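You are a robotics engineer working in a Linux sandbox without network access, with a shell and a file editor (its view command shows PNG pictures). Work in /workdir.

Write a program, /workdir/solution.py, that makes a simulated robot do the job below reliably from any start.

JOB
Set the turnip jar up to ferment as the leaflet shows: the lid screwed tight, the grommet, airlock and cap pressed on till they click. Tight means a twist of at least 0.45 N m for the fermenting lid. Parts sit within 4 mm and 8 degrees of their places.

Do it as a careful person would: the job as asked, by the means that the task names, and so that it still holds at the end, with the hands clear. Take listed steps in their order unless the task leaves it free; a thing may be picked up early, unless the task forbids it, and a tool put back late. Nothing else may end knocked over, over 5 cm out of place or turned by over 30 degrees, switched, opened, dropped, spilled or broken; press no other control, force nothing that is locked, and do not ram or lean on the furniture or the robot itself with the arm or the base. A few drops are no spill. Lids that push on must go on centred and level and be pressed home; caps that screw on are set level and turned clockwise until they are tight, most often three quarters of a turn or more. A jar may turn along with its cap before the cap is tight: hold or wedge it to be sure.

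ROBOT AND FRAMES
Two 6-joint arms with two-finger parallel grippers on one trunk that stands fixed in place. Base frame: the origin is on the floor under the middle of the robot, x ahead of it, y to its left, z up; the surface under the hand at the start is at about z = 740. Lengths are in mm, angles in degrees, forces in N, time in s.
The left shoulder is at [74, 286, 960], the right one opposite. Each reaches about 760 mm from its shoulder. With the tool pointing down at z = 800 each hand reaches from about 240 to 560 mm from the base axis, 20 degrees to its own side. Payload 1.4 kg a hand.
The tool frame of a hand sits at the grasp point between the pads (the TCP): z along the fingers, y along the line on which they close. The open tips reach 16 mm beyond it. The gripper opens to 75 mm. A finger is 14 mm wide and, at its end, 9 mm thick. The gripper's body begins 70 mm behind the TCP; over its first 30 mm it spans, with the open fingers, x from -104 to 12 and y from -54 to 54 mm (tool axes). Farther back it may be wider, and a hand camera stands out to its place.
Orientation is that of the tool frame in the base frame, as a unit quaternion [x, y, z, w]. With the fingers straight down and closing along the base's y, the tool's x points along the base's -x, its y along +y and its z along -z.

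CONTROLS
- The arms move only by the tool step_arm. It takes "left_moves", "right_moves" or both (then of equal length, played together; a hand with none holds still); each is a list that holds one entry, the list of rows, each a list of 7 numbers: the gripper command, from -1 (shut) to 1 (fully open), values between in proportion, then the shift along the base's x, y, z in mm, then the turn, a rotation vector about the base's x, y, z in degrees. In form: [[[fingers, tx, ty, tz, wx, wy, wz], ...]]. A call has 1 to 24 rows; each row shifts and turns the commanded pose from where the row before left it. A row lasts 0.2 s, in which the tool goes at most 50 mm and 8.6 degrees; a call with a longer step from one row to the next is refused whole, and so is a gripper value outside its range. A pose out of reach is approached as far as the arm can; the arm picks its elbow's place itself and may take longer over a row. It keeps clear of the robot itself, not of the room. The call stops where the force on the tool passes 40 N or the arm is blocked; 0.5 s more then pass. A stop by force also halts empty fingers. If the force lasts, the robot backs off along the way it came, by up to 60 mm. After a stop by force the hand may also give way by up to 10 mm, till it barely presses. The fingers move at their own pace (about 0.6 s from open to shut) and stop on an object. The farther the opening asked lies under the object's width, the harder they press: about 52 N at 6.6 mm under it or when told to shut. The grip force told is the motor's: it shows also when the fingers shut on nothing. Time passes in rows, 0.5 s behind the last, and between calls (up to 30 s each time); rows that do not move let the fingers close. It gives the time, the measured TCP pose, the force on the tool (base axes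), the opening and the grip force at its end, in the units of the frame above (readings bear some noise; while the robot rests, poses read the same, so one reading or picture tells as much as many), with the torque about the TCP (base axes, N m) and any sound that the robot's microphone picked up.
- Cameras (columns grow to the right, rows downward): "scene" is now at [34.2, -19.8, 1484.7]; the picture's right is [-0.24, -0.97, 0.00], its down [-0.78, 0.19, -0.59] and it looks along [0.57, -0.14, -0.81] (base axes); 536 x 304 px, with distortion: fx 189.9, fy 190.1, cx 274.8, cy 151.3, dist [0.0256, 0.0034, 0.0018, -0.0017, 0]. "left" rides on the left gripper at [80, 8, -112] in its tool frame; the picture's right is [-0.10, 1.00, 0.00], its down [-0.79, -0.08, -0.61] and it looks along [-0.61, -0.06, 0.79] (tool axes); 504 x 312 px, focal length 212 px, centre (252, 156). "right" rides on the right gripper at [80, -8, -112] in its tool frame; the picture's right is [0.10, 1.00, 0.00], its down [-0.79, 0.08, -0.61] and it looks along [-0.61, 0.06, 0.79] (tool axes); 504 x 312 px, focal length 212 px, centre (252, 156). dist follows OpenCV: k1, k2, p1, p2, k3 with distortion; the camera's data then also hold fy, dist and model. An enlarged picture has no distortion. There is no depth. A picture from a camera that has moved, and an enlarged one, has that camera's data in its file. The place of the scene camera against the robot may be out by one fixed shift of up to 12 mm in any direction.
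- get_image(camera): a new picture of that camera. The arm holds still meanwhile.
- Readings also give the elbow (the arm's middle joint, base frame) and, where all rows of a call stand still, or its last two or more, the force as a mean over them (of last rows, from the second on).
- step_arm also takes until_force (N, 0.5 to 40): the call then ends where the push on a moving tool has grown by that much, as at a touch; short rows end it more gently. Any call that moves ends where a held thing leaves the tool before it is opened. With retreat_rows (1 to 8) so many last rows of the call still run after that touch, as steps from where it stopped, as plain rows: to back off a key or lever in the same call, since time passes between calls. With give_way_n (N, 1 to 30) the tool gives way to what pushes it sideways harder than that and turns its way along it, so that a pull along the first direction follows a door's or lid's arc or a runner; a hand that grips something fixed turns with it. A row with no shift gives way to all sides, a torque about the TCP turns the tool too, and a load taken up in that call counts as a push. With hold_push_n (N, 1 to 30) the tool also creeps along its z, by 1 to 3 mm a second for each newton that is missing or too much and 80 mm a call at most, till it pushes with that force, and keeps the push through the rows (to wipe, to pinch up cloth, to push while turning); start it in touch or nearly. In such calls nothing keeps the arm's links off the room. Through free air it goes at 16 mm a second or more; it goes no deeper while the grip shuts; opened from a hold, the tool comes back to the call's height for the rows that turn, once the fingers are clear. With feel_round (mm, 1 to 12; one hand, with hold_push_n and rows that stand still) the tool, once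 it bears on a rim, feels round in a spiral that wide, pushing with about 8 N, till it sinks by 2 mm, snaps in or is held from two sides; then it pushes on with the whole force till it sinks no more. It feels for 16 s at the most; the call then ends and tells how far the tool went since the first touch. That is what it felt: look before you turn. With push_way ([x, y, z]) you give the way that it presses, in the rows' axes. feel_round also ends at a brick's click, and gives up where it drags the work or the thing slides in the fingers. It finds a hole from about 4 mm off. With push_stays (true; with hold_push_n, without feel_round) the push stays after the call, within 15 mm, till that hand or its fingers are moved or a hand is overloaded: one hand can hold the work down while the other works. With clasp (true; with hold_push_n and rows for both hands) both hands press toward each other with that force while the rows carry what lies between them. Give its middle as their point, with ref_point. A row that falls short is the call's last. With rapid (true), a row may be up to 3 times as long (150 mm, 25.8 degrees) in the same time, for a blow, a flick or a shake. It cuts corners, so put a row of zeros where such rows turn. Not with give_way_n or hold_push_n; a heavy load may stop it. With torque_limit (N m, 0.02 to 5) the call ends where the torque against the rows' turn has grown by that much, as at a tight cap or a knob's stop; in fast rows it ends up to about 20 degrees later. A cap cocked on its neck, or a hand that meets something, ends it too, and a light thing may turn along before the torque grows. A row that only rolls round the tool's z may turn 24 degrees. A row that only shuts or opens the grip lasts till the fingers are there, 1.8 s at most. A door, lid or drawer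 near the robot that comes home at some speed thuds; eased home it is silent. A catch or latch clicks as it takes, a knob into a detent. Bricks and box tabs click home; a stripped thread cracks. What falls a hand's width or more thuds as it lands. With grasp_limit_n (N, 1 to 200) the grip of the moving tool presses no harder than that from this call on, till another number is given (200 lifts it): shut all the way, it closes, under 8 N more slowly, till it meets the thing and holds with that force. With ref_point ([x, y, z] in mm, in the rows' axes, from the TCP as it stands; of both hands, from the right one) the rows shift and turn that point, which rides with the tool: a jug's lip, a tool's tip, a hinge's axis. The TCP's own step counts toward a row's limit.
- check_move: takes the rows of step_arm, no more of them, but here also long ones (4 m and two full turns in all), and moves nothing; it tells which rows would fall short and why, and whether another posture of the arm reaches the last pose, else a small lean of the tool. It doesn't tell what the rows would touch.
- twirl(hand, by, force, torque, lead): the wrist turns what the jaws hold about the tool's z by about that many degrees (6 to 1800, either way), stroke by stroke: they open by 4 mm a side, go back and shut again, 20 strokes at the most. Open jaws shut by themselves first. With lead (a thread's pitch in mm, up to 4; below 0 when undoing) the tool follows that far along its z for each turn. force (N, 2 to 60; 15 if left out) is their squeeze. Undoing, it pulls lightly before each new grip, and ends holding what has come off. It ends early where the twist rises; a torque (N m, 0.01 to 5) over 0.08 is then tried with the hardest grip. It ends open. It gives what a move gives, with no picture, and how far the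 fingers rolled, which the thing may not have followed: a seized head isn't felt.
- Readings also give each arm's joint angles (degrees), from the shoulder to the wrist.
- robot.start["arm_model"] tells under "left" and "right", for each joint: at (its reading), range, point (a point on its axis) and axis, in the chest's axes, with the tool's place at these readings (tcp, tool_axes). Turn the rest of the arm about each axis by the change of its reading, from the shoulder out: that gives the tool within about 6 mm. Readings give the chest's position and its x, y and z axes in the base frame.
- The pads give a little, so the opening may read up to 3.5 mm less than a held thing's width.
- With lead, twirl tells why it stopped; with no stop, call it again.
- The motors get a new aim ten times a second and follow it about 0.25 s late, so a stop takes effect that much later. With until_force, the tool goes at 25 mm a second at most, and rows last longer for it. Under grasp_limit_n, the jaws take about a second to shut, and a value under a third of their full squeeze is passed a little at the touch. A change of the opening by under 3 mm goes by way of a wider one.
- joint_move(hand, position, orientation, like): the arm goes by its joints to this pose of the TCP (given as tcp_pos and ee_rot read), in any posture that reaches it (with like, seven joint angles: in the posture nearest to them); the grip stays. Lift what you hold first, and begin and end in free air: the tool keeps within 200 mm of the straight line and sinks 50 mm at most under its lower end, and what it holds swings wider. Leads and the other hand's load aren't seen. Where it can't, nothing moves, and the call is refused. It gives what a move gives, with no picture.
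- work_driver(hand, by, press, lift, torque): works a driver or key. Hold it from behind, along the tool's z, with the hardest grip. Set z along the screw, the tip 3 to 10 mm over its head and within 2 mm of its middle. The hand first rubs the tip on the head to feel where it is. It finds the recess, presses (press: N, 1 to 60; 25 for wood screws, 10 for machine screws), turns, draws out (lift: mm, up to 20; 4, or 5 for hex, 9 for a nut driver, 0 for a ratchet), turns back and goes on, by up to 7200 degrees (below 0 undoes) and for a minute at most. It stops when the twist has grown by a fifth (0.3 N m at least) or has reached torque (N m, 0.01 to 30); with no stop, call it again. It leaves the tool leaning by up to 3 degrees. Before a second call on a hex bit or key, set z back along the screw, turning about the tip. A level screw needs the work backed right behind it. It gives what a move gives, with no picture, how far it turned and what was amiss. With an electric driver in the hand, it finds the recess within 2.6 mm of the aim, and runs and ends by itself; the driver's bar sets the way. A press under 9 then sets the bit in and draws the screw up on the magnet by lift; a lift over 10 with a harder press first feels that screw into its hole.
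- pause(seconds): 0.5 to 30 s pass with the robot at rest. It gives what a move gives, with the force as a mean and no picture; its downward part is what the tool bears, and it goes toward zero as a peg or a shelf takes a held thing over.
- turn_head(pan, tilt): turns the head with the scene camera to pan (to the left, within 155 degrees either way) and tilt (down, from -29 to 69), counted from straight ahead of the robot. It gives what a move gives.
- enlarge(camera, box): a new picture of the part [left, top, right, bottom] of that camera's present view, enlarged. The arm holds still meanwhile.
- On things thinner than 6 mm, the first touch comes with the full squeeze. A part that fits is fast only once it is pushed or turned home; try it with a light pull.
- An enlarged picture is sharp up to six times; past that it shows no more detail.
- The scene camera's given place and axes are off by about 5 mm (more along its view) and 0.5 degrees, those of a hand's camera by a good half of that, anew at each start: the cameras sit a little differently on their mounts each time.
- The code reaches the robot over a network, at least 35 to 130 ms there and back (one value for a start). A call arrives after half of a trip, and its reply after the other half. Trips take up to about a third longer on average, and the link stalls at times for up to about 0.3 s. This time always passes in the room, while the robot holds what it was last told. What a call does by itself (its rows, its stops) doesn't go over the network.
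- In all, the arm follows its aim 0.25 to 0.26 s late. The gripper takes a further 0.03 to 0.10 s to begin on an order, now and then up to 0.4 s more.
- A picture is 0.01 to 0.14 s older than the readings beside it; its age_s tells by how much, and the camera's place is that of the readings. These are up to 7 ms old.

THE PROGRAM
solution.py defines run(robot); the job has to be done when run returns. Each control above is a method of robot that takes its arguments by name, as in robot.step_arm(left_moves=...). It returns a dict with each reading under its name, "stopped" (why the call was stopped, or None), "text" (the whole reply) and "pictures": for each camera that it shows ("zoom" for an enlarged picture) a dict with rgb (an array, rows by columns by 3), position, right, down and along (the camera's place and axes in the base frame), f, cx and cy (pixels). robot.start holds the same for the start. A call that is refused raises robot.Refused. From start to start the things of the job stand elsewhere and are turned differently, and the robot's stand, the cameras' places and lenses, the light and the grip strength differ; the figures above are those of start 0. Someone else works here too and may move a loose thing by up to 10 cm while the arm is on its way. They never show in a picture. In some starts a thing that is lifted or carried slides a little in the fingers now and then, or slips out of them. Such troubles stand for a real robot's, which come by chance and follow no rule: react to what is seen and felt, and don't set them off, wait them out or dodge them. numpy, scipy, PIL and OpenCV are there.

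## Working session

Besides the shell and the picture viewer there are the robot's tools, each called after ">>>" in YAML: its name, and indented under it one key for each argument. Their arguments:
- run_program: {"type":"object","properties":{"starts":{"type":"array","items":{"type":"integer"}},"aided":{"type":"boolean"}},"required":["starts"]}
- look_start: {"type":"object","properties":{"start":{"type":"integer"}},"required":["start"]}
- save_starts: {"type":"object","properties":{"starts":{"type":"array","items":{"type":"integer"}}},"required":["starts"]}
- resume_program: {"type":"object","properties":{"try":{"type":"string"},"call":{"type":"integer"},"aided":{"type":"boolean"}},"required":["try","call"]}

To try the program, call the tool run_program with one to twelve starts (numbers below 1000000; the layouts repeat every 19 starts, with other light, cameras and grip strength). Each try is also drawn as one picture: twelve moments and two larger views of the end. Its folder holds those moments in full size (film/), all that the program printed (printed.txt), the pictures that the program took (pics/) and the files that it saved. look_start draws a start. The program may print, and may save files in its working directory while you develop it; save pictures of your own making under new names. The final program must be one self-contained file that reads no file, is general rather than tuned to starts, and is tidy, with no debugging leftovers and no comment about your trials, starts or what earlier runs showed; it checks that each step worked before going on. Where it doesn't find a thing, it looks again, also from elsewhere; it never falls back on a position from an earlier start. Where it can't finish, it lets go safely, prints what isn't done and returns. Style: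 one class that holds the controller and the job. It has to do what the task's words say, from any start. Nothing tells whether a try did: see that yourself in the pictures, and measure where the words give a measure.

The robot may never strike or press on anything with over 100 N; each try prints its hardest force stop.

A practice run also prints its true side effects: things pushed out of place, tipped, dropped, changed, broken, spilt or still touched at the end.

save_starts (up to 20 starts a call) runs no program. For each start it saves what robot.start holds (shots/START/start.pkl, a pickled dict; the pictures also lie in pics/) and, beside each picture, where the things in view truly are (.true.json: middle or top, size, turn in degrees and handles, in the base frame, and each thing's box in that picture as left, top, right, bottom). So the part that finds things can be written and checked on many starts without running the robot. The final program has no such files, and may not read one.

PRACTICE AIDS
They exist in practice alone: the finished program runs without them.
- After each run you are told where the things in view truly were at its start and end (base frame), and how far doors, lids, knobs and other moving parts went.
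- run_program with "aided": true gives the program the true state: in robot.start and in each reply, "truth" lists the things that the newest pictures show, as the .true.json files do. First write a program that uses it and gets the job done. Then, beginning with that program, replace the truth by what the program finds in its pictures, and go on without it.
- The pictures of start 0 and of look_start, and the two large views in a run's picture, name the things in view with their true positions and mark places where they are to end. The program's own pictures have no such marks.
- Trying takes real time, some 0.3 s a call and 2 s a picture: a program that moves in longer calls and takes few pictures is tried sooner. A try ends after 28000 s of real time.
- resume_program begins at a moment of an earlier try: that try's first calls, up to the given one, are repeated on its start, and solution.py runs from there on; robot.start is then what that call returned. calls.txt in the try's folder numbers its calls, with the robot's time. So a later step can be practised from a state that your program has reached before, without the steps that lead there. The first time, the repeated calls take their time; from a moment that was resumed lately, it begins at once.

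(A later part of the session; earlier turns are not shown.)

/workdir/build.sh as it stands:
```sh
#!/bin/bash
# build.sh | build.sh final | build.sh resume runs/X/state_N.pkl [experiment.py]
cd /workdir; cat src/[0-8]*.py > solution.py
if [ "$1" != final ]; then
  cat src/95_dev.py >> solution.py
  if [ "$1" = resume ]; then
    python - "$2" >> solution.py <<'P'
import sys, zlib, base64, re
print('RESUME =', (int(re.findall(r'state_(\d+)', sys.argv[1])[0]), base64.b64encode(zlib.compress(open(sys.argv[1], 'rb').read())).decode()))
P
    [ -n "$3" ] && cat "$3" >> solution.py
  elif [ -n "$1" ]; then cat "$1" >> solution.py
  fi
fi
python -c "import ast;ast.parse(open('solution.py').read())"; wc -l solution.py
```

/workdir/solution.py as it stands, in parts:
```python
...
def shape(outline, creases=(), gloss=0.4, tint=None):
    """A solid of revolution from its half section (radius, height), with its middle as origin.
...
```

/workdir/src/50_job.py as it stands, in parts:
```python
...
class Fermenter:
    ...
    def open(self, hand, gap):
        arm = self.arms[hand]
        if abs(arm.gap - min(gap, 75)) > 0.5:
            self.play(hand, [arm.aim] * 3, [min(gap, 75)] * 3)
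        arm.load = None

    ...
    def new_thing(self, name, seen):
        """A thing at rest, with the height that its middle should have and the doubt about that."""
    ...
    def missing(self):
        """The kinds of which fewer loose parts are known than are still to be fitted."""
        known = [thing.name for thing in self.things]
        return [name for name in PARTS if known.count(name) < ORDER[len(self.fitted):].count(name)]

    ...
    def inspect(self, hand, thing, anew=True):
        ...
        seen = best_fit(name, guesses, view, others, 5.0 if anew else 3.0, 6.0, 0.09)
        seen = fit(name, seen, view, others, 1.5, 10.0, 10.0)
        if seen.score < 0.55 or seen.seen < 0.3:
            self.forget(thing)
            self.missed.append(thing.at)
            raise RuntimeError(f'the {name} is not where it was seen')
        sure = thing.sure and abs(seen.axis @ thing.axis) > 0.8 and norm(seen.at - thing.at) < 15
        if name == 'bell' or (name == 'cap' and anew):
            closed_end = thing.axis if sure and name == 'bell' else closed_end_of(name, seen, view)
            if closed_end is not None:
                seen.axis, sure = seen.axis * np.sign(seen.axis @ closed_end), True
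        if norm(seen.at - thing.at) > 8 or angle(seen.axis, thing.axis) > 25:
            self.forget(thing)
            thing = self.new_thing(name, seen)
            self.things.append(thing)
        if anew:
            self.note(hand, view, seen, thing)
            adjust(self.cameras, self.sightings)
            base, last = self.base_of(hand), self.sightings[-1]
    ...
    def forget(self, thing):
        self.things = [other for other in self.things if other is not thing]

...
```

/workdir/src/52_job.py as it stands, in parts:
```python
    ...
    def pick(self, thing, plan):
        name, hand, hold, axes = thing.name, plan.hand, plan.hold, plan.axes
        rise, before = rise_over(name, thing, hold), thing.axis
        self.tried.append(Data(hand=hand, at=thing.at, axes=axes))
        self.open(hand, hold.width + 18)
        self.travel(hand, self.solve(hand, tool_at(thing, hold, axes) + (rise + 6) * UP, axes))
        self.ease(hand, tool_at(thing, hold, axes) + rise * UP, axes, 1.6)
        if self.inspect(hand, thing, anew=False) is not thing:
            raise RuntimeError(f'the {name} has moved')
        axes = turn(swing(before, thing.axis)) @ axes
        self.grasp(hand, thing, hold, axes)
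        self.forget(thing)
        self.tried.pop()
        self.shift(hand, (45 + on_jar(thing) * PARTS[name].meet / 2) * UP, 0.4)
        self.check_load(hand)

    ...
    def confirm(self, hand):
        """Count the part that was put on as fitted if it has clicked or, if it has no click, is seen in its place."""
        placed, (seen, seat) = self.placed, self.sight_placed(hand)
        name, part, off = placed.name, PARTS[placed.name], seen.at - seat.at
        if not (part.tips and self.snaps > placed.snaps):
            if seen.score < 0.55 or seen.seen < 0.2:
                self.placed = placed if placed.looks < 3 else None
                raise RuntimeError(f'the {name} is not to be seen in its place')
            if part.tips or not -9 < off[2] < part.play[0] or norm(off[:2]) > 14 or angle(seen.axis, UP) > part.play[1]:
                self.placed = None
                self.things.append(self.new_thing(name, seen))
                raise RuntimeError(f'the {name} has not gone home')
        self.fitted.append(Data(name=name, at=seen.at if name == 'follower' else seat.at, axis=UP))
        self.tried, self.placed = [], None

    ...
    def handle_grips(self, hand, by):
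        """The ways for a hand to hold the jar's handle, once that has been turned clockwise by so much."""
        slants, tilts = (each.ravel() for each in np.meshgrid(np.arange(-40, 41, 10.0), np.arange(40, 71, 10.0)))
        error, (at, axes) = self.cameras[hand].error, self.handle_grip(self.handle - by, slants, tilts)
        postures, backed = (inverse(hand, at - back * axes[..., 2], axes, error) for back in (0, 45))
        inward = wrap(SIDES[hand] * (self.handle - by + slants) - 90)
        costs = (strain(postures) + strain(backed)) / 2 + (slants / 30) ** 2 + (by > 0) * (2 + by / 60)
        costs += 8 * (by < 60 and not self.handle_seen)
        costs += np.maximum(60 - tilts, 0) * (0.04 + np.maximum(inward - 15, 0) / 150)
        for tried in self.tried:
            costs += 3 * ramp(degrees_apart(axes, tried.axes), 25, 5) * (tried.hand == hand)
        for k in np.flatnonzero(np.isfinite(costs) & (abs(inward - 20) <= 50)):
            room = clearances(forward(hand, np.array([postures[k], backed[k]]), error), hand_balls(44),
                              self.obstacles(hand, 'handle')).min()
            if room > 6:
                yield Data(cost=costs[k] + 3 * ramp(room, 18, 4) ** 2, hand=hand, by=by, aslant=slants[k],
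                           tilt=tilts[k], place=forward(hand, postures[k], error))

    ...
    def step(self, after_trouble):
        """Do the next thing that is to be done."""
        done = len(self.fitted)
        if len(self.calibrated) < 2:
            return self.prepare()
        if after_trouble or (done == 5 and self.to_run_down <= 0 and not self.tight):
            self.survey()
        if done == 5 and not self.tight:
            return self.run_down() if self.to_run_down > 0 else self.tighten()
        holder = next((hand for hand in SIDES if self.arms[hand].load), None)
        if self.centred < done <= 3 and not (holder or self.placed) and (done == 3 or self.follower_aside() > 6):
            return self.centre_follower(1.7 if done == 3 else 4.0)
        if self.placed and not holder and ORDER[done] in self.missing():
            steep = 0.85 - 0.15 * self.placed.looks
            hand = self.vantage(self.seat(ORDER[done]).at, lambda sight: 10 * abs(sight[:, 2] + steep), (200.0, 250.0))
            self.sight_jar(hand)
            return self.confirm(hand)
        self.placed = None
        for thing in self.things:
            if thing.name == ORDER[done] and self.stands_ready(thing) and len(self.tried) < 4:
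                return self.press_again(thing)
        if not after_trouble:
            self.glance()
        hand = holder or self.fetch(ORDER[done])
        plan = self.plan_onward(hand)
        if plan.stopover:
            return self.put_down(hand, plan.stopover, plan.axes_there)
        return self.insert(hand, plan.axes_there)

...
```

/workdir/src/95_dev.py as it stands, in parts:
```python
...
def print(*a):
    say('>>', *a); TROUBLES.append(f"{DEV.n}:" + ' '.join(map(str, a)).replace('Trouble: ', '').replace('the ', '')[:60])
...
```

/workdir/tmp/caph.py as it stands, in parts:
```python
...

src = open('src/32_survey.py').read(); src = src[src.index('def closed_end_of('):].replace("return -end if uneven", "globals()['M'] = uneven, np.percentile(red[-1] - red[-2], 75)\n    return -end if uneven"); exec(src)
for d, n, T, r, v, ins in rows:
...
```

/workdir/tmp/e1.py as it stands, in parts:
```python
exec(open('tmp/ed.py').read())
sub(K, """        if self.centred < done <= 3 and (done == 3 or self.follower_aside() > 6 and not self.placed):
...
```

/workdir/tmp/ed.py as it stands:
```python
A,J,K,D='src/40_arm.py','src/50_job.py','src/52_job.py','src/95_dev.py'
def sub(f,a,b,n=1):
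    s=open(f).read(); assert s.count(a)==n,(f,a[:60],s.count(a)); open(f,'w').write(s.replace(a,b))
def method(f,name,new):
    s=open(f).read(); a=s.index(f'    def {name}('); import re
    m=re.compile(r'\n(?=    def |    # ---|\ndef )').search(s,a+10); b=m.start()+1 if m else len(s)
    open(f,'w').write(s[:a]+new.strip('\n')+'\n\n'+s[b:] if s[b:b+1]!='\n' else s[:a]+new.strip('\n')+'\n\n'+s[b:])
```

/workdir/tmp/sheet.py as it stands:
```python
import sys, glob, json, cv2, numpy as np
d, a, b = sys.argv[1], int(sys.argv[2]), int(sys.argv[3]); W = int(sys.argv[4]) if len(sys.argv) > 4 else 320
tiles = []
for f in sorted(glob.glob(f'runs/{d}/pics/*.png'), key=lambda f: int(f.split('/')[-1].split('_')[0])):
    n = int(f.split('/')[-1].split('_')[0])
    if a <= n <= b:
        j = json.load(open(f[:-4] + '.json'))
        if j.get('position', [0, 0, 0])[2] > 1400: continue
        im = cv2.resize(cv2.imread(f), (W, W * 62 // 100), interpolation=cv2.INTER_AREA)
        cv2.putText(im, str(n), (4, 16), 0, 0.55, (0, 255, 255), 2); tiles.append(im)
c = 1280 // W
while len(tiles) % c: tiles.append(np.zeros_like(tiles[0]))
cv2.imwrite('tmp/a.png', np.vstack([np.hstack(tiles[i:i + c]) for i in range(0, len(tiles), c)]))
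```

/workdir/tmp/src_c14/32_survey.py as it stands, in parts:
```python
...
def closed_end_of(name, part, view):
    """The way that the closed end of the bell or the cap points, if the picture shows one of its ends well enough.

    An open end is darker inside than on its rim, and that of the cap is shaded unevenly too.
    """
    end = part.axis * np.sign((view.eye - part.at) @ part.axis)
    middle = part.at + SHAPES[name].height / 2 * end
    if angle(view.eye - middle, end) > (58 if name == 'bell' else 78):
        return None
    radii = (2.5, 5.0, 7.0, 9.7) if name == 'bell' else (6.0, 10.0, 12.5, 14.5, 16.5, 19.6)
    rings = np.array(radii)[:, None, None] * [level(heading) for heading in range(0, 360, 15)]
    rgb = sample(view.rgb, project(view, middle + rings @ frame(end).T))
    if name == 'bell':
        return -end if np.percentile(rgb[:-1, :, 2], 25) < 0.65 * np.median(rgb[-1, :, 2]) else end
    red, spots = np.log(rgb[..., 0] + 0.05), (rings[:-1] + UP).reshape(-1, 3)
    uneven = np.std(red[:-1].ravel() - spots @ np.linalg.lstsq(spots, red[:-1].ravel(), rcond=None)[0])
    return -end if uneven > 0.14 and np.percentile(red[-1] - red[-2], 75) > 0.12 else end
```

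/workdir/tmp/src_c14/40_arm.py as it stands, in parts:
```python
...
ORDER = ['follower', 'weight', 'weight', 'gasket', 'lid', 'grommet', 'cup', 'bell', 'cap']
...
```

```bash
cd /workdir && python - <<'E'
exec(open('tmp/ed.py').read())
S='src/32_survey.py'
sub(S,'''        return -end if np.percentile(rgb[:-1, :, 2], 25) < 0.65 * np.median(rgb[-1, :, 2]) else end
''','''        inside, rim = np.percentile(rgb[:-1], 25, axis=(0, 1)), np.median(rgb[-1], axis=0)
        return -end if (inside < rim * [0.38, 0.53, 0.64]).any() else end
''')
sub(J,'''            closed_end = thing.axis if sure and name == 'bell' else closed_end_of(name, seen, view)
            if closed_end is not None:
''','''            closed_end = closed_end_of(name, seen, view)
            closed_end = thing.axis if closed_end is None and sure and name == 'bell' else closed_end
            if closed_end is not None:
''')
sub(K,'''        costs += 8 * (by < 60 and not self.handle_seen)
''','''        costs += 0.4 * np.maximum(abs(slants) - 10, 0) + 8 * (by < 60 and not self.handle_seen)
''')
sub(K,'''        """The ways for a hand to hold the jar's handle, once that has been turned clockwise by so much."""
''','''        """The ways for a hand to hold the jar's handle, once that has been turned clockwise by so much.

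        Fingers that shut aslant on it swing the jar round.
        """
''')
sub(K,'''                self.placed = placed if placed.looks < 3 else None
                raise RuntimeError(f'the {name} is not to be seen in its place')
''','''                raise RuntimeError(f'the {name} is not to be seen in its place')
''')
sub(K,'''                self.placed = None
                self.things.append(self.new_thing(name, seen))
''','''                self.things.append(self.new_thing(name, seen))
''')
sub(K,'''        if self.centred < done <= 3 and not (holder or self.placed) and''','''        if holder or self.placed and self.placed.looks > 2:
            self.placed = None
        if self.centred < done <= 3 and not (holder or self.placed) and''')
sub(K,'''        if self.placed and not holder and ORDER[done] in self.missing():
''','''        if self.placed and ORDER[done] in self.missing():
''')
sub(K,'''            return self.confirm(hand)
        self.placed = None
''','''            return self.confirm(hand)
''')
sub(K,'''        self.forget(thing)
        self.tried.pop()
''','''        self.forget(thing)
        self.tried, self.placed = self.tried[:-1], None
''')
E
awk 'length>120' src/[0-8]*.py; grep -n "def step(" -A32 src/52_job.py | cut -d- -f2-; grep -n "def best_fit" -A16 src/*.py | cut -d- -f3-;  grep -n "def resting_guesses" -A16 src/*.py | cut -d- -f3-
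```

```text
671:    def step(self, after_trouble):
        """Do the next thing that is to be done."""
        done = len(self.fitted)
        if len(self.calibrated) < 2:
            return self.prepare()
        if after_trouble or (done == 5 and self.to_run_down <= 0 and not self.tight):
            self.survey()
        if done == 5 and not self.tight:
            return self.run_down() if self.to_run_down > 0 else self.tighten()
        holder = next((hand for hand in SIDES if self.arms[hand].load), None)
        if holder or self.placed and self.placed.looks > 2:
            self.placed = None
        if self.centred < done <= 3 and not (holder or self.placed) and (done == 3 or self.follower_aside() > 6):
            return self.centre_follower(1.7 if done == 3 else 4.0)
        if self.placed and ORDER[done] in self.missing():
            steep = 0.85 - 0.15 * self.placed.looks
            hand = self.vantage(self.seat(ORDER[done]).at, lambda sight: 10 * abs(sight[:, 2] + steep), (200.0, 250.0))
            self.sight_jar(hand)
            return self.confirm(hand)
        for thing in self.things:
            if thing.name == ORDER[done] and self.stands_ready(thing) and len(self.tried) < 4:
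                return self.press_again(thing)
        if not after_trouble:
            self.glance()
        hand = holder or self.fetch(ORDER[done])
        plan = self.plan_onward(hand)
        if plan.stopover:
            return self.put_down(hand, plan.stopover, plan.axes_there)
        return self.insert(hand, plan.axes_there)

    def draw_back(self):
        """After a trouble: stop pushing, let go of all but a part that is being carried, and lift the hands."""
        for hand, arm in self.arms.items():
src/32_survey.py:144:def best_fit(name, guesses, view, others=(), slack=6.0, height=4.0, favour=0.03, enough=np.inf):
    """The best of the fits from several guesses; those that rest as the first does are favoured."""
    best = None
    for guess in guesses:
        found = fit(name, guess, view, others, slack, lean=15.0, play=(30.0, 30.0, height))
        found.merit = found.evidence / max(found.seen, 0.6) - favour * (angle(guess.axis, guesses[0].axis) > 30)
        if best is None or found.merit > best.merit:
            best = found
        if best.score > enough:
            break
    return best


def allowed_ground(view, leaflet, edge):
    """Mask of where a picture shows the table top, in front of the leaflet and beside it."""
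    mask = np.zeros(view.hidden.shape, np.float32)
    corners = np.array([(x, y, z) for x in (edge, 780) for y in (-620, 620) for z in (TABLE + 2, TABLE + 70)])
src/32_survey.py:25:def resting_guesses(name, eye, through, ground):
    """Poses in which a part could rest on the ground, with its middle on the ray through a point."""
    guesses = []
    for tilt, height in rest_poses(name):
        middle = eye + (through - eye) * (ground + height - eye[2]) / (through[2] - eye[2])
        for heading in range(0, 360, 45) if 0 < tilt < 180 else [0]:
            guesses.append(pose(middle, turn([0, 0, heading]) @ turn([0, tilt, 0]) @ UP))
    return guesses


def top_view(pictures, table_colour):
    """Pictures from one eye joined into a view straight down, a millimetre to the pixel on the table."""
    eye = np.array(pictures[0]['position'], float)
    top = dict(position=eye, right=[0, -1, 0], down=[-1, 0, 0], along=[0, 0, -1], f=eye[2] - TABLE,
               cx=640 - eye[1], cy=900 - eye[0])
    lens = lambda p: np.array([[p['f'], 0, p['cx'] - 0.5], [0, p['f'], p['cy'] - 0.5], [0, 0, 1]]) @ np.array(
        [p['right'], p['down'], p['along']], float)
```

```bash
cd /workdir && ./build.sh final && python -c "
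import importlib.util,sys
s=importlib.util.spec_from_file_location('s','solution.py'); m=importlib.util.module_from_spec(s); s.loader.exec_module(m); print('ok')"
```

```text
2471 solution.py
ok
```

>>> run_program:
  starts: [208,209,210,211,212,213,214,215,216,217,218,219]

```text
start 208: the program ran to its end; ended at 1542 s after 693 calls; force stops 0; side effects: none; picture: runs/059_start208/film.png
truly, at the start (base frame, mm): turnip jar middle [431.0, -28.0, 815.0], turned -180.0 degrees; pickle follower middle [300.0, 153.0, 772.0], turned -79.0 degrees; stoneware weight middle [296.0, 310.0, 755.0], turned 30.0 degrees; stoneware weight middle [497.0, 291.0, 755.0], turned 82.0 degrees; jar gasket middle [468.0, 145.0, 761.0], turned -89.0 degrees; airlock bell middle [562.0, -13.0, 757.0], turned -115.0 degrees; fermenting lid middle [406.0, -415.0, 762.0], turned -103.0 degrees; lid grommet middle [566.0, -349.0, 752.0], turned 126.0 degrees; airlock cup middle [269.0, 20.0, 774.0], turned 116.0 degrees; airlock cap middle [263.0, -253.0, 747.0], turned -38.0 degrees; grey fermenting board middle [426.0, -255.0, 754.0], turned -90.0 degrees; white fermenting board middle [412.0, 199.0, 748.0], turned -89.0 degrees
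truly, at the end (base frame, mm): turnip jar middle [446.0, -19.0, 815.0], turned 58.0 degrees; pickle follower middle [457.0, -1.0, 862.0], turned 141.0 degrees; stoneware weight middle [457.0, 0.0, 849.0], turned -90.0 degrees; jar gasket middle [458.0, -1.0, 888.0], turned 144.0 degrees; airlock bell middle [456.0, -2.0, 951.0], turned 177.0 degrees; fermenting lid middle [457.0, -2.0, 895.0], turned 13.0 degrees; lid grommet middle [457.0, -2.0, 914.0], turned -168.0 degrees; airlock cup middle [457.0, -2.0, 940.0], turned 36.0 degrees; airlock cap middle [457.0, -2.0, 973.0], turned -67.0 degrees; grey fermenting board middle [438.0, -254.0, 754.0], turned -90.0 degrees; white fermenting board middle [412.0, 199.0, 748.0], turned -89.0 degrees
Trouble: the jar is not where it was seen
Trouble: the cup does not go in
Trouble: the bell has moved
The jar is set up.

start 209: the program ran to its end; ended at 1271 s after 628 calls; force stops 0; side effects: none; picture: runs/059_start209/film.png
truly, at the start (base frame, mm): turnip jar middle [545.0, -4.0, 815.0], turned 78.0 degrees; pickle follower middle [309.0, 190.0, 768.0], turned 14.0 degrees; stoneware weight middle [352.0, 22.0, 747.0], turned -129.0 degrees; stoneware weight middle [321.0, 309.0, 752.0], turned 110.0 degrees; jar gasket middle [527.0, 177.0, 761.0], turned -89.0 degrees; airlock bell middle [315.0, -85.0, 757.0], turned 97.0 degrees; fermenting lid middle [613.0, -347.0, 763.0], turned 91.0 degrees; lid grommet middle [442.0, -222.0, 758.0], turned 144.0 degrees; airlock cup middle [438.0, -285.0, 782.0], turned 110.0 degrees; airlock cap middle [447.0, -413.0, 747.0], turned 142.0 degrees; white fermenting board middle [471.0, 230.0, 748.0], turned -89.0 degrees; grey fermenting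 board middle [476.0, -255.0, 754.0], turned -90.0 degrees
truly, at the end (base frame, mm): turnip jar middle [544.0, -3.0, 815.0], turned 63.0 degrees; pickle follower middle [553.0, 16.0, 862.0], turned -52.0 degrees; stoneware weight middle [553.0, 16.0, 849.0], turned -135.0 degrees; stoneware weight middle [553.0, 15.0, 863.0], turned 18.0 degrees; jar gasket middle [554.0, 15.0, 888.0], turned -127.0 degrees; airlock bell middle [553.0, 14.0, 951.0], turned 131.0 degrees; fermenting lid middle [554.0, 16.0, 895.0], turned -70.0 degrees; lid grommet middle [554.0, 16.0, 914.0], turned 174.0 degrees; airlock cup middle [554.0, 16.0, 940.0], turned 139.0 degrees; airlock cap middle [554.0, 15.0, 973.0], turned 132.0 degrees; grey fermenting board middle [476.0, -255.0, 754.0], turned -90.0 degrees; white fermenting board middle [471.0, 230.0, 748.0], turned -89.0 degrees
Trouble: the left arm stopped: stopped in row 11 (left hand): the held thing left the tool; the commanded pose is now the measured one
The jar is set up.

start 210: the program ran to its end; ended at 1155 s after 585 calls; force stops 0; side effects: none; picture: runs/059_start210/film.png
truly, at the start (base frame, mm): turnip jar middle [501.0, 50.0, 815.0], turned 91.0 degrees; pickle follower middle [522.0, 341.0, 772.0], turned 16.0 degrees; stoneware weight middle [287.0, 334.0, 755.0], turned 165.0 degrees; stoneware weight middle [331.0, 79.0, 747.0], turned 49.0 degrees; jar gasket middle [461.0, 231.0, 761.0], turned -94.0 degrees; airlock bell middle [278.0, -351.0, 757.0], turned -108.0 degrees; fermenting lid middle [451.0, -106.0, 766.0], turned 72.0 degrees; lid grommet middle [263.0, -111.0, 750.0], turned 93.0 degrees; airlock cup middle [511.0, -243.0, 782.0], turned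 74.0 degrees; airlock cap middle [429.0, -252.0, 755.0], turned -124.0 degrees; white fermenting board middle [410.0, 290.0, 748.0], turned -94.0 degrees; grey fermenting board middle [428.0, -191.0, 754.0], turned -92.0 degrees
truly, at the end (base frame, mm): turnip jar middle [492.0, 52.0, 815.0], turned 77.0 degrees; pickle follower middle [499.0, 72.0, 862.0], turned -28.0 degrees; jar gasket middle [498.0, 73.0, 888.0], turned -115.0 degrees; airlock bell middle [497.0, 72.0, 951.0], turned 1.0 degrees; fermenting lid middle [497.0, 73.0, 895.0], turned -118.0 degrees; airlock cup middle [497.0, 73.0, 940.0], turned -172.0 degrees; airlock cap middle [497.0, 73.0, 973.0], turned -92.0 degrees; white fermenting board middle [410.0, 290.0, 748.0], turned -94.0 degrees; grey fermenting board middle [431.0, -190.0, 754.0], turned -92.0 degrees
Trouble: the cup is not where it was seen
The jar is set up.

start 211: the program ran to its end; ended at 1022 s after 495 calls; force stops 0; side effects: none; picture: runs/059_start211/film.png
truly, at the start (base frame, mm): turnip jar middle [466.0, 28.0, 815.0], turned -81.0 degrees; pickle follower middle [417.0, 324.0, 772.0], turned -174.0 degrees; stoneware weight middle [334.0, 64.0, 747.0], turned -148.0 degrees; stoneware weight middle [584.0, -22.0, 747.0], turned 154.0 degrees; jar gasket middle [535.0, 216.0, 761.0], turned -91.0 degrees; airlock bell middle [335.0, -368.0, 757.0], turned 7.0 degrees; fermenting lid middle [480.0, -261.0, 766.0], turned 13.0 degrees; lid grommet middle [472.0, -356.0, 750.0], turned 178.0 degrees; airlock cup middle [612.0, -259.0, 774.0], turned 141.0 degrees; airlock cap middle [345.0, -38.0, 747.0], turned -150.0 degrees; grey fermenting board middle [476.0, -205.0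, 754.0], turned -90.0 degrees; white fermenting board middle [481.0, 273.0, 748.0], turned -91.0 degrees
truly, at the end (base frame, mm): turnip jar middle [464.0, 31.0, 815.0], turned -86.0 degrees; pickle follower middle [465.0, 9.0, 862.0], turned 146.0 degrees; stoneware weight middle [465.0, 10.0, 849.0], turned -153.0 degrees; stoneware weight middle [466.0, 9.0, 863.0], turned 109.0 degrees; jar gasket middle [466.0, 10.0, 888.0], turned -132.0 degrees; airlock bell middle [464.0, 9.0, 951.0], turned 85.0 degrees; fermenting lid middle [466.0, 10.0, 895.0], turned -144.0 degrees; lid grommet middle [466.0, 10.0, 914.0], turned -142.0 degrees; airlock cup middle [466.0, 10.0, 940.0], turned 170.0 degrees; airlock cap middle [466.0, 10.0, 973.0], turned -161.0 degrees; white fermenting board middle [481.0, 273.0, 748.0], turned -91.0 degrees; grey fermenting board middle [476.0, -205.0, 754.0], turned -90.0 degrees
The jar is set up.

start 212: the program ran to its end; ended at 1194 s after 575 calls; force stops 0; side effects: none; picture: runs/059_start212/film.png
truly, at the start (base frame, mm): turnip jar middle [500.0, 24.0, 815.0], turned 172.0 degrees; pickle follower middle [417.0, 198.0, 772.0], turned 77.0 degrees; stoneware weight middle [475.0, 379.0, 755.0], turned 8.0 degrees; stoneware weight middle [375.0, 375.0, 751.0], turned -133.0 degrees; jar gasket middle [587.0, 226.0, 761.0], turned -87.0 degrees; airlock bell middle [531.0, -362.0, 757.0], turned 116.0 degrees; fermenting lid middle [535.0, -171.0, 766.0], turned -30.0 degrees; lid grommet middle [365.0, 17.0, 750.0], turned 62.0 degrees; airlock cup middle [625.0, -342.0, 774.0], turned 137.0 degrees; airlock cap middle [423.0, -189.0, 755.0], turned -73.0 degrees; white fermenting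 board middle [530.0, 278.0, 748.0], turned -87.0 degrees; grey fermenting board middle [526.0, -205.0, 754.0], turned -90.0 degrees
truly, at the end (base frame, mm): turnip jar middle [460.0, 9.0, 815.0], turned 46.0 degrees; pickle follower middle [474.0, 23.0, 862.0], turned -57.0 degrees; stoneware weight middle [474.0, 22.0, 849.0], turned -158.0 degrees; stoneware weight middle [475.0, 23.0, 863.0], turned 69.0 degrees; jar gasket middle [475.0, 24.0, 888.0], turned 121.0 degrees; airlock bell middle [476.0, 23.0, 951.0], turned 169.0 degrees; fermenting lid middle [475.0, 24.0, 895.0], turned 38.0 degrees; lid grommet middle [475.0, 24.0, 914.0], turned 51.0 degrees; airlock cup middle [475.0, 24.0, 940.0], turned 145.0 degrees; airlock cap middle [475.0, 24.0, 973.0], turned -34.0 degrees; white fermenting board middle [530.0, 278.0, 748.0], turned -87.0 degrees
Trouble: the cup does not go in
The jar is set up.

start 213: the program ran to its end; ended at 1606 s after 768 calls; force stops 0; side effects: none; picture: runs/059_start213/film.png
truly, at the start (base frame, mm): turnip jar middle [580.0, -63.0, 815.0], turned -151.0 degrees; pickle follower middle [424.0, 5.0, 768.0], turned 157.0 degrees; stoneware weight middle [471.0, 290.0, 753.0], turned 127.0 degrees; stoneware weight middle [482.0, 105.0, 755.0], turned 101.0 degrees; jar gasket middle [590.0, 109.0, 761.0], turned -89.0 degrees; airlock bell middle [369.0, -266.0, 751.0], turned 87.0 degrees; fermenting lid middle [571.0, -266.0, 766.0], turned 3.0 degrees; lid grommet middle [378.0, -320.0, 750.0], turned -99.0 degrees; airlock cup middle [443.0, -209.0, 782.0], turned -38.0 degrees; airlock cap middle [540.0, -466.0, 747.0], turned -172.0 degrees; white fermenting board middle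 [534.0, 163.0, 748.0], turned -89.0 degrees; grey fermenting board middle [525.0, -289.0, 754.0], turned -90.0 degrees
truly, at the end (base frame, mm): turnip jar middle [540.0, -60.0, 815.0], turned 29.0 degrees; pickle follower middle [560.0, -52.0, 862.0], turned -29.0 degrees; stoneware weight middle [560.0, -51.0, 863.0], turned -150.0 degrees; stoneware weight middle [559.0, -52.0, 849.0], turned -92.0 degrees; jar gasket middle [558.0, -50.0, 888.0], turned 82.0 degrees; airlock bell middle [558.0, -51.0, 951.0], turned 134.0 degrees; fermenting lid middle [558.0, -50.0, 895.0], turned 7.0 degrees; lid grommet middle [558.0, -50.0, 914.0], turned -69.0 degrees; airlock cup middle [558.0, -50.0, 940.0], turned -28.0 degrees; airlock cap middle [558.0, -50.0, 973.0], turned -123.0 degrees; grey fermenting board middle [525.0, -289.0, 754.0], turned -90.0 degrees
Trouble: the right arm stopped: stopped in row 9 (right hand): the held thing left the tool; the commanded pose is now the measured one
Trouble: the right arm stopped: stopped in row 9 (right hand): the held thing left the tool; the commanded pose is now the measured one
The jar is set up.

start 214: the program ran to its end; ended at 1002 s after 498 calls; force stops 0; side effects: none; picture: runs/059_start214/film.png
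truly, at the start (base frame, mm): turnip jar middle [345.0, 78.0, 815.0], turned 107.0 degrees; pickle follower middle [307.0, 294.0, 772.0], turned 178.0 degrees; stoneware weight middle [309.0, 439.0, 755.0], turned 109.0 degrees; stoneware weight middle [500.0, 431.0, 755.0], turned 104.0 degrees; jar gasket middle [465.0, 261.0, 761.0], turned -93.0 degrees; airlock bell middle [332.0, -57.0, 765.0], turned 25.0 degrees; fermenting lid middle [470.0, -124.0, 766.0], turned 4.0 degrees; lid grommet middle [510.0, 79.0, 750.0], turned 133.0 degrees; airlock cup middle [269.0, -123.0, 774.0], turned -13.0 degrees; airlock cap middle [340.0, -316.0, 747.0], turned 86.0 degrees; white fermenting board middle [413.0, 319.0, 748.0], turned -93.0 degrees; grey fermenting board middle [426.0, -155.0, 754.0], turned -90.0 degrees; fermenting leaflet middle [734.0, 134.0, 873.0], turned -88.0 degrees
truly, at the end (base frame, mm): turnip jar middle [342.0, 86.0, 815.0], turned 95.0 degrees; pickle follower middle [340.0, 106.0, 862.0], turned 175.0 degrees; stoneware weight middle [340.0, 106.0, 863.0], turned 37.0 degrees; jar gasket middle [340.0, 107.0, 888.0], turned -136.0 degrees; airlock bell middle [339.0, 107.0, 951.0], turned 26.0 degrees; fermenting lid middle [340.0, 107.0, 895.0], turned -154.0 degrees; lid grommet middle [340.0, 107.0, 914.0], turned 131.0 degrees; airlock cup middle [340.0, 107.0, 940.0], turned 27.0 degrees; airlock cap middle [340.0, 107.0, 973.0], turned 105.0 degrees; white fermenting board middle [413.0, 319.0, 748.0], turned -93.0 degrees; grey fermenting board middle [426.0, -155.0, 754.0], turned -90.0 degrees
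The jar is set up.

start 215: the program ran to its end; ended at 1102 s after 555 calls; force stops 0; side effects: none; picture: runs/059_start215/film.png
truly, at the start (base frame, mm): turnip jar middle [407.0, 32.0, 815.0], turned -81.0 degrees; pickle follower middle [366.0, 246.0, 772.0], turned -155.0 degrees; stoneware weight middle [507.0, 360.0, 755.0], turned -103.0 degrees; stoneware weight middle [309.0, 343.0, 747.0], turned 90.0 degrees; jar gasket middle [548.0, 224.0, 761.0], turned -88.0 degrees; airlock bell middle [319.0, -251.0, 757.0], turned 129.0 degrees; fermenting lid middle [567.0, -147.0, 766.0], turned -6.0 degrees; lid grommet middle [381.0, -104.0, 758.0], turned -91.0 degrees; airlock cup middle [607.0, -284.0, 782.0], turned -83.0 degrees; airlock cap middle [448.0, -335.0, 752.0], turned -151.0 degrees; white fermenting board middle [491.0, 277.0, 748.0], turned -88.0 degrees; grey fermenting board middle [482.0, -197.0, 754.0], turned -87.0 degrees
truly, at the end (base frame, mm): turnip jar middle [407.0, 33.0, 815.0], turned -87.0 degrees; pickle follower middle [407.0, 11.0, 862.0], turned 171.0 degrees; stoneware weight middle [407.0, 11.0, 849.0], turned -158.0 degrees; jar gasket middle [408.0, 12.0, 888.0], turned -125.0 degrees; airlock bell middle [407.0, 12.0, 951.0], turned 118.0 degrees; fermenting lid middle [408.0, 12.0, 895.0], turned -166.0 degrees; lid grommet middle [408.0, 12.0, 914.0], turned -90.0 degrees; airlock cup middle [408.0, 12.0, 940.0], turned -43.0 degrees; airlock cap middle [408.0, 12.0, 973.0], turned -51.0 degrees; white fermenting board middle [491.0, 277.0, 748.0], turned -88.0 degrees; grey fermenting board middle [482.0, -197.0, 754.0], turned -87.0 degrees
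Trouble: the weight is not where it was seen
The jar is set up.

start 216: the program ran to its end; ended at 1200 s after 608 calls; force stops 0; side effects: none; picture: runs/059_start216/film.png
truly, at the start (base frame, mm): turnip jar middle [485.0, 58.0, 815.0], turned -17.0 degrees; pickle follower middle [471.0, 408.0, 769.0], turned -40.0 degrees; stoneware weight middle [282.0, 62.0, 747.0], turned -169.0 degrees; stoneware weight middle [277.0, 317.0, 752.0], turned -115.0 degrees; jar gasket middle [481.0, 210.0, 761.0], turned -90.0 degrees; airlock bell middle [458.0, -120.0, 765.0], turned -76.0 degrees; fermenting lid middle [541.0, -305.0, 764.0], turned -122.0 degrees; lid grommet middle [420.0, -209.0, 758.0], turned -81.0 degrees; airlock cup middle [349.0, -175.0, 782.0], turned -163.0 degrees; airlock cap middle [427.0, -367.0, 747.0], turned 173.0 degrees; grey fermenting board middle [429.0, -195.0, 754.0], turned -86.0 degrees; white fermenting board middle [426.0, 265.0, 748.0], turned -90.0 degrees
truly, at the end (base frame, mm): turnip jar middle [481.0, 63.0, 815.0], turned -39.0 degrees; pickle follower middle [497.0, 50.0, 862.0], turned -121.0 degrees; stoneware weight middle [498.0, 50.0, 849.0], turned -161.0 degrees; jar gasket middle [498.0, 50.0, 888.0], turned -120.0 degrees; airlock bell middle [496.0, 51.0, 951.0], turned -62.0 degrees; fermenting lid middle [498.0, 49.0, 895.0], turned 81.0 degrees; airlock cup middle [498.0, 49.0, 940.0], turned -112.0 degrees; airlock cap middle [498.0, 49.0, 973.0], turned -135.0 degrees; white fermenting board middle [426.0, 265.0, 748.0], turned -90.0 degrees; grey fermenting board middle [429.0, -195.0, 754.0], turned -86.0 degrees
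The jar is set up.

start 217: the program ran to its end; ended at 1278 s after 637 calls; force stops 0; side effects: none; picture: runs/059_start217/film.png
truly, at the start (base frame, mm): turnip jar middle [597.0, 12.0, 815.0], turned 0.0 degrees; pickle follower middle [361.0, 26.0, 764.0], turned -19.0 degrees; stoneware weight middle [483.0, 246.0, 755.0], turned -136.0 degrees; stoneware weight middle [365.0, 209.0, 747.0], turned 95.0 degrees; jar gasket middle [581.0, 160.0, 761.0], turned -90.0 degrees; airlock bell middle [527.0, -121.0, 757.0], turned -34.0 degrees; fermenting lid middle [569.0, -232.0, 766.0], turned 156.0 degrees; lid grommet middle [398.0, -67.0, 750.0], turned -17.0 degrees; airlock cup middle [379.0, -207.0, 774.0], turned 42.0 degrees; airlock cap middle [534.0, -371.0, 755.0], turned 44.0 degrees; white fermenting board middle [526.0, 215.0, 748.0], turned -90.0 degrees; grey fermenting board middle [526.0, -255.0, 754.0], turned -90.0 degrees
truly, at the end (base frame, mm): turnip jar middle [590.0, 2.0, 815.0], turned -54.0 degrees; pickle follower middle [604.0, -15.0, 862.0], turned -62.0 degrees; stoneware weight middle [604.0, -15.0, 849.0], turned 151.0 degrees; stoneware weight middle [605.0, -15.0, 863.0], turned 32.0 degrees; jar gasket middle [603.0, -15.0, 888.0], turned -144.0 degrees; airlock bell middle [601.0, -15.0, 951.0], turned -16.0 degrees; fermenting lid middle [603.0, -15.0, 895.0], turned -83.0 degrees; lid grommet middle [603.0, -15.0, 914.0], turned -26.0 degrees; airlock cup middle [603.0, -15.0, 940.0], turned 44.0 degrees; airlock cap middle [603.0, -15.0, 973.0], turned 63.0 degrees; grey fermenting board middle [526.0, -255.0, 754.0], turned -90.0 degrees
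Trouble: the follower is not to be seen in its place
Not done: a joint of the airlock, which has sprung open

start 218: the program ran to its end; ended at 1307 s after 634 calls; force stops 0; side effects: none; picture: runs/059_start218/film.png
truly, at the start (base frame, mm): turnip jar middle [433.0, 38.0, 815.0], turned -89.0 degrees; pickle follower middle [521.0, 350.0, 772.0], turned -7.0 degrees; stoneware weight middle [268.0, 322.0, 747.0], turned -108.0 degrees; stoneware weight middle [297.0, 61.0, 747.0], turned -176.0 degrees; jar gasket middle [481.0, 210.0, 761.0], turned -90.0 degrees; airlock bell middle [523.0, 36.0, 757.0], turned 1.0 degrees; fermenting lid middle [421.0, -228.0, 766.0], turned -104.0 degrees; lid grommet middle [360.0, -40.0, 750.0], turned 145.0 degrees; airlock cup middle [274.0, -265.0, 774.0], turned -78.0 degrees; airlock cap middle [530.0, -43.0, 747.0], turned -98.0 degrees; white fermenting board middle [426.0, 265.0, 748.0], turned -90.0 degrees; grey fermenting board middle [426.0, -205.0, 754.0], turned -90.0 degrees
truly, at the end (base frame, mm): turnip jar middle [432.0, 36.0, 815.0], turned -91.0 degrees; pickle follower middle [431.0, 14.0, 862.0], turned -54.0 degrees; jar gasket middle [432.0, 15.0, 888.0], turned -119.0 degrees; airlock bell middle [431.0, 15.0, 951.0], turned 67.0 degrees; fermenting lid middle [432.0, 14.0, 895.0], turned 108.0 degrees; airlock cup middle [432.0, 14.0, 940.0], turned -108.0 degrees; airlock cap middle [432.0, 15.0, 973.0], turned -149.0 degrees; white fermenting board middle [426.0, 265.0, 748.0], turned -90.0 degrees; grey fermenting board middle [426.0, -205.0, 754.0], turned -90.0 degrees
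Trouble: the follower is not where it was seen
The jar is set up.

start 219: the program ran to its end; ended at 1094 s after 552 calls; force stops 0; side effects: none; picture: runs/059_start219/film.png
truly, at the start (base frame, mm): turnip jar middle [450.0, -82.0, 815.0], turned -178.0 degrees; pickle follower middle [319.0, 73.0, 769.0], turned -117.0 degrees; stoneware weight middle [510.0, 287.0, 755.0], turned -28.0 degrees; stoneware weight middle [316.0, 264.0, 747.0], turned 86.0 degrees; jar gasket middle [531.0, 110.0, 761.0], turned -90.0 degrees; airlock bell middle [427.0, -196.0, 765.0], turned -160.0 degrees; fermenting lid middle [548.0, -436.0, 765.0], turned -24.0 degrees; lid grommet middle [306.0, -36.0, 750.0], turned 48.0 degrees; airlock cup middle [397.0, -407.0, 782.0], turned -101.0 degrees; airlock cap middle [330.0, -229.0, 752.0], turned -15.0 degrees; grey fermenting board middle [476.0, -305.0, 754.0], turned -90.0 degrees; white fermenting board middle [476.0, 165.0, 748.0], turned -90.0 degrees
truly, at the end (base frame, mm): turnip jar middle [435.0, -96.0, 815.0], turned 73.0 degrees; pickle follower middle [441.0, -76.0, 862.0], turned 132.0 degrees; stoneware weight middle [441.0, -76.0, 863.0], turned 101.0 degrees; stoneware weight middle [440.0, -76.0, 849.0], turned -34.0 degrees; jar gasket middle [441.0, -76.0, 888.0], turned 127.0 degrees; airlock bell middle [440.0, -74.0, 951.0], turned 139.0 degrees; fermenting lid middle [441.0, -76.0, 895.0], turned 111.0 degrees; lid grommet middle [441.0, -76.0, 914.0], turned 19.0 degrees; airlock cup middle [441.0, -76.0, 940.0], turned -48.0 degrees; airlock cap middle [441.0, -75.0, 973.0], turned -24.0 degrees; grey fermenting board middle [476.0, -305.0, 754.0],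 turned -90.0 degrees; white fermenting board middle [476.0, 165.0, 748.0], turned -90.0 degrees
The jar is set up.
```

```bash
cd /workdir && cp solution.py tmp/solution_059.py && cp -r src tmp/src_059 && python - <<'E'
import cv2, numpy as np, glob
t = []
for s in range(208, 220):
    f = sorted(glob.glob(f'runs/059_start{s}/film/*.png'))[-1]; im = cv2.imread(f); h, w = im.shape[:2]
    im = cv2.resize(im[int(.12*h):int(.72*h), int(.27*w):int(.77*w)], (426, 290), interpolation=cv2.INTER_CUBIC); cv2.putText(im, str(s), (4, 18), 0, 0.6, (0, 255, 255), 2); t.append(im)
print(h, w)
cv2.imwrite('tmp/b.png', np.vstack([np.hstack(t[i:i + 3]) for i in range(0, 12, 3)]))
E
python tmp/sheet.py 059_start217 440 700 256; grep -c . runs/059_start217/calls.txt; grep -v "s step_arm$\|s enlarge$" runs/059_start217/calls.txt | head -20
```

```text
400 640
637
1 1.1 s turn_head
4 7.3 s get_image
14 28.6 s get_image
19 32.5 s get_image
32 52.0 s get_image
37 55.9 s get_image
439 881.9 s check_move
```

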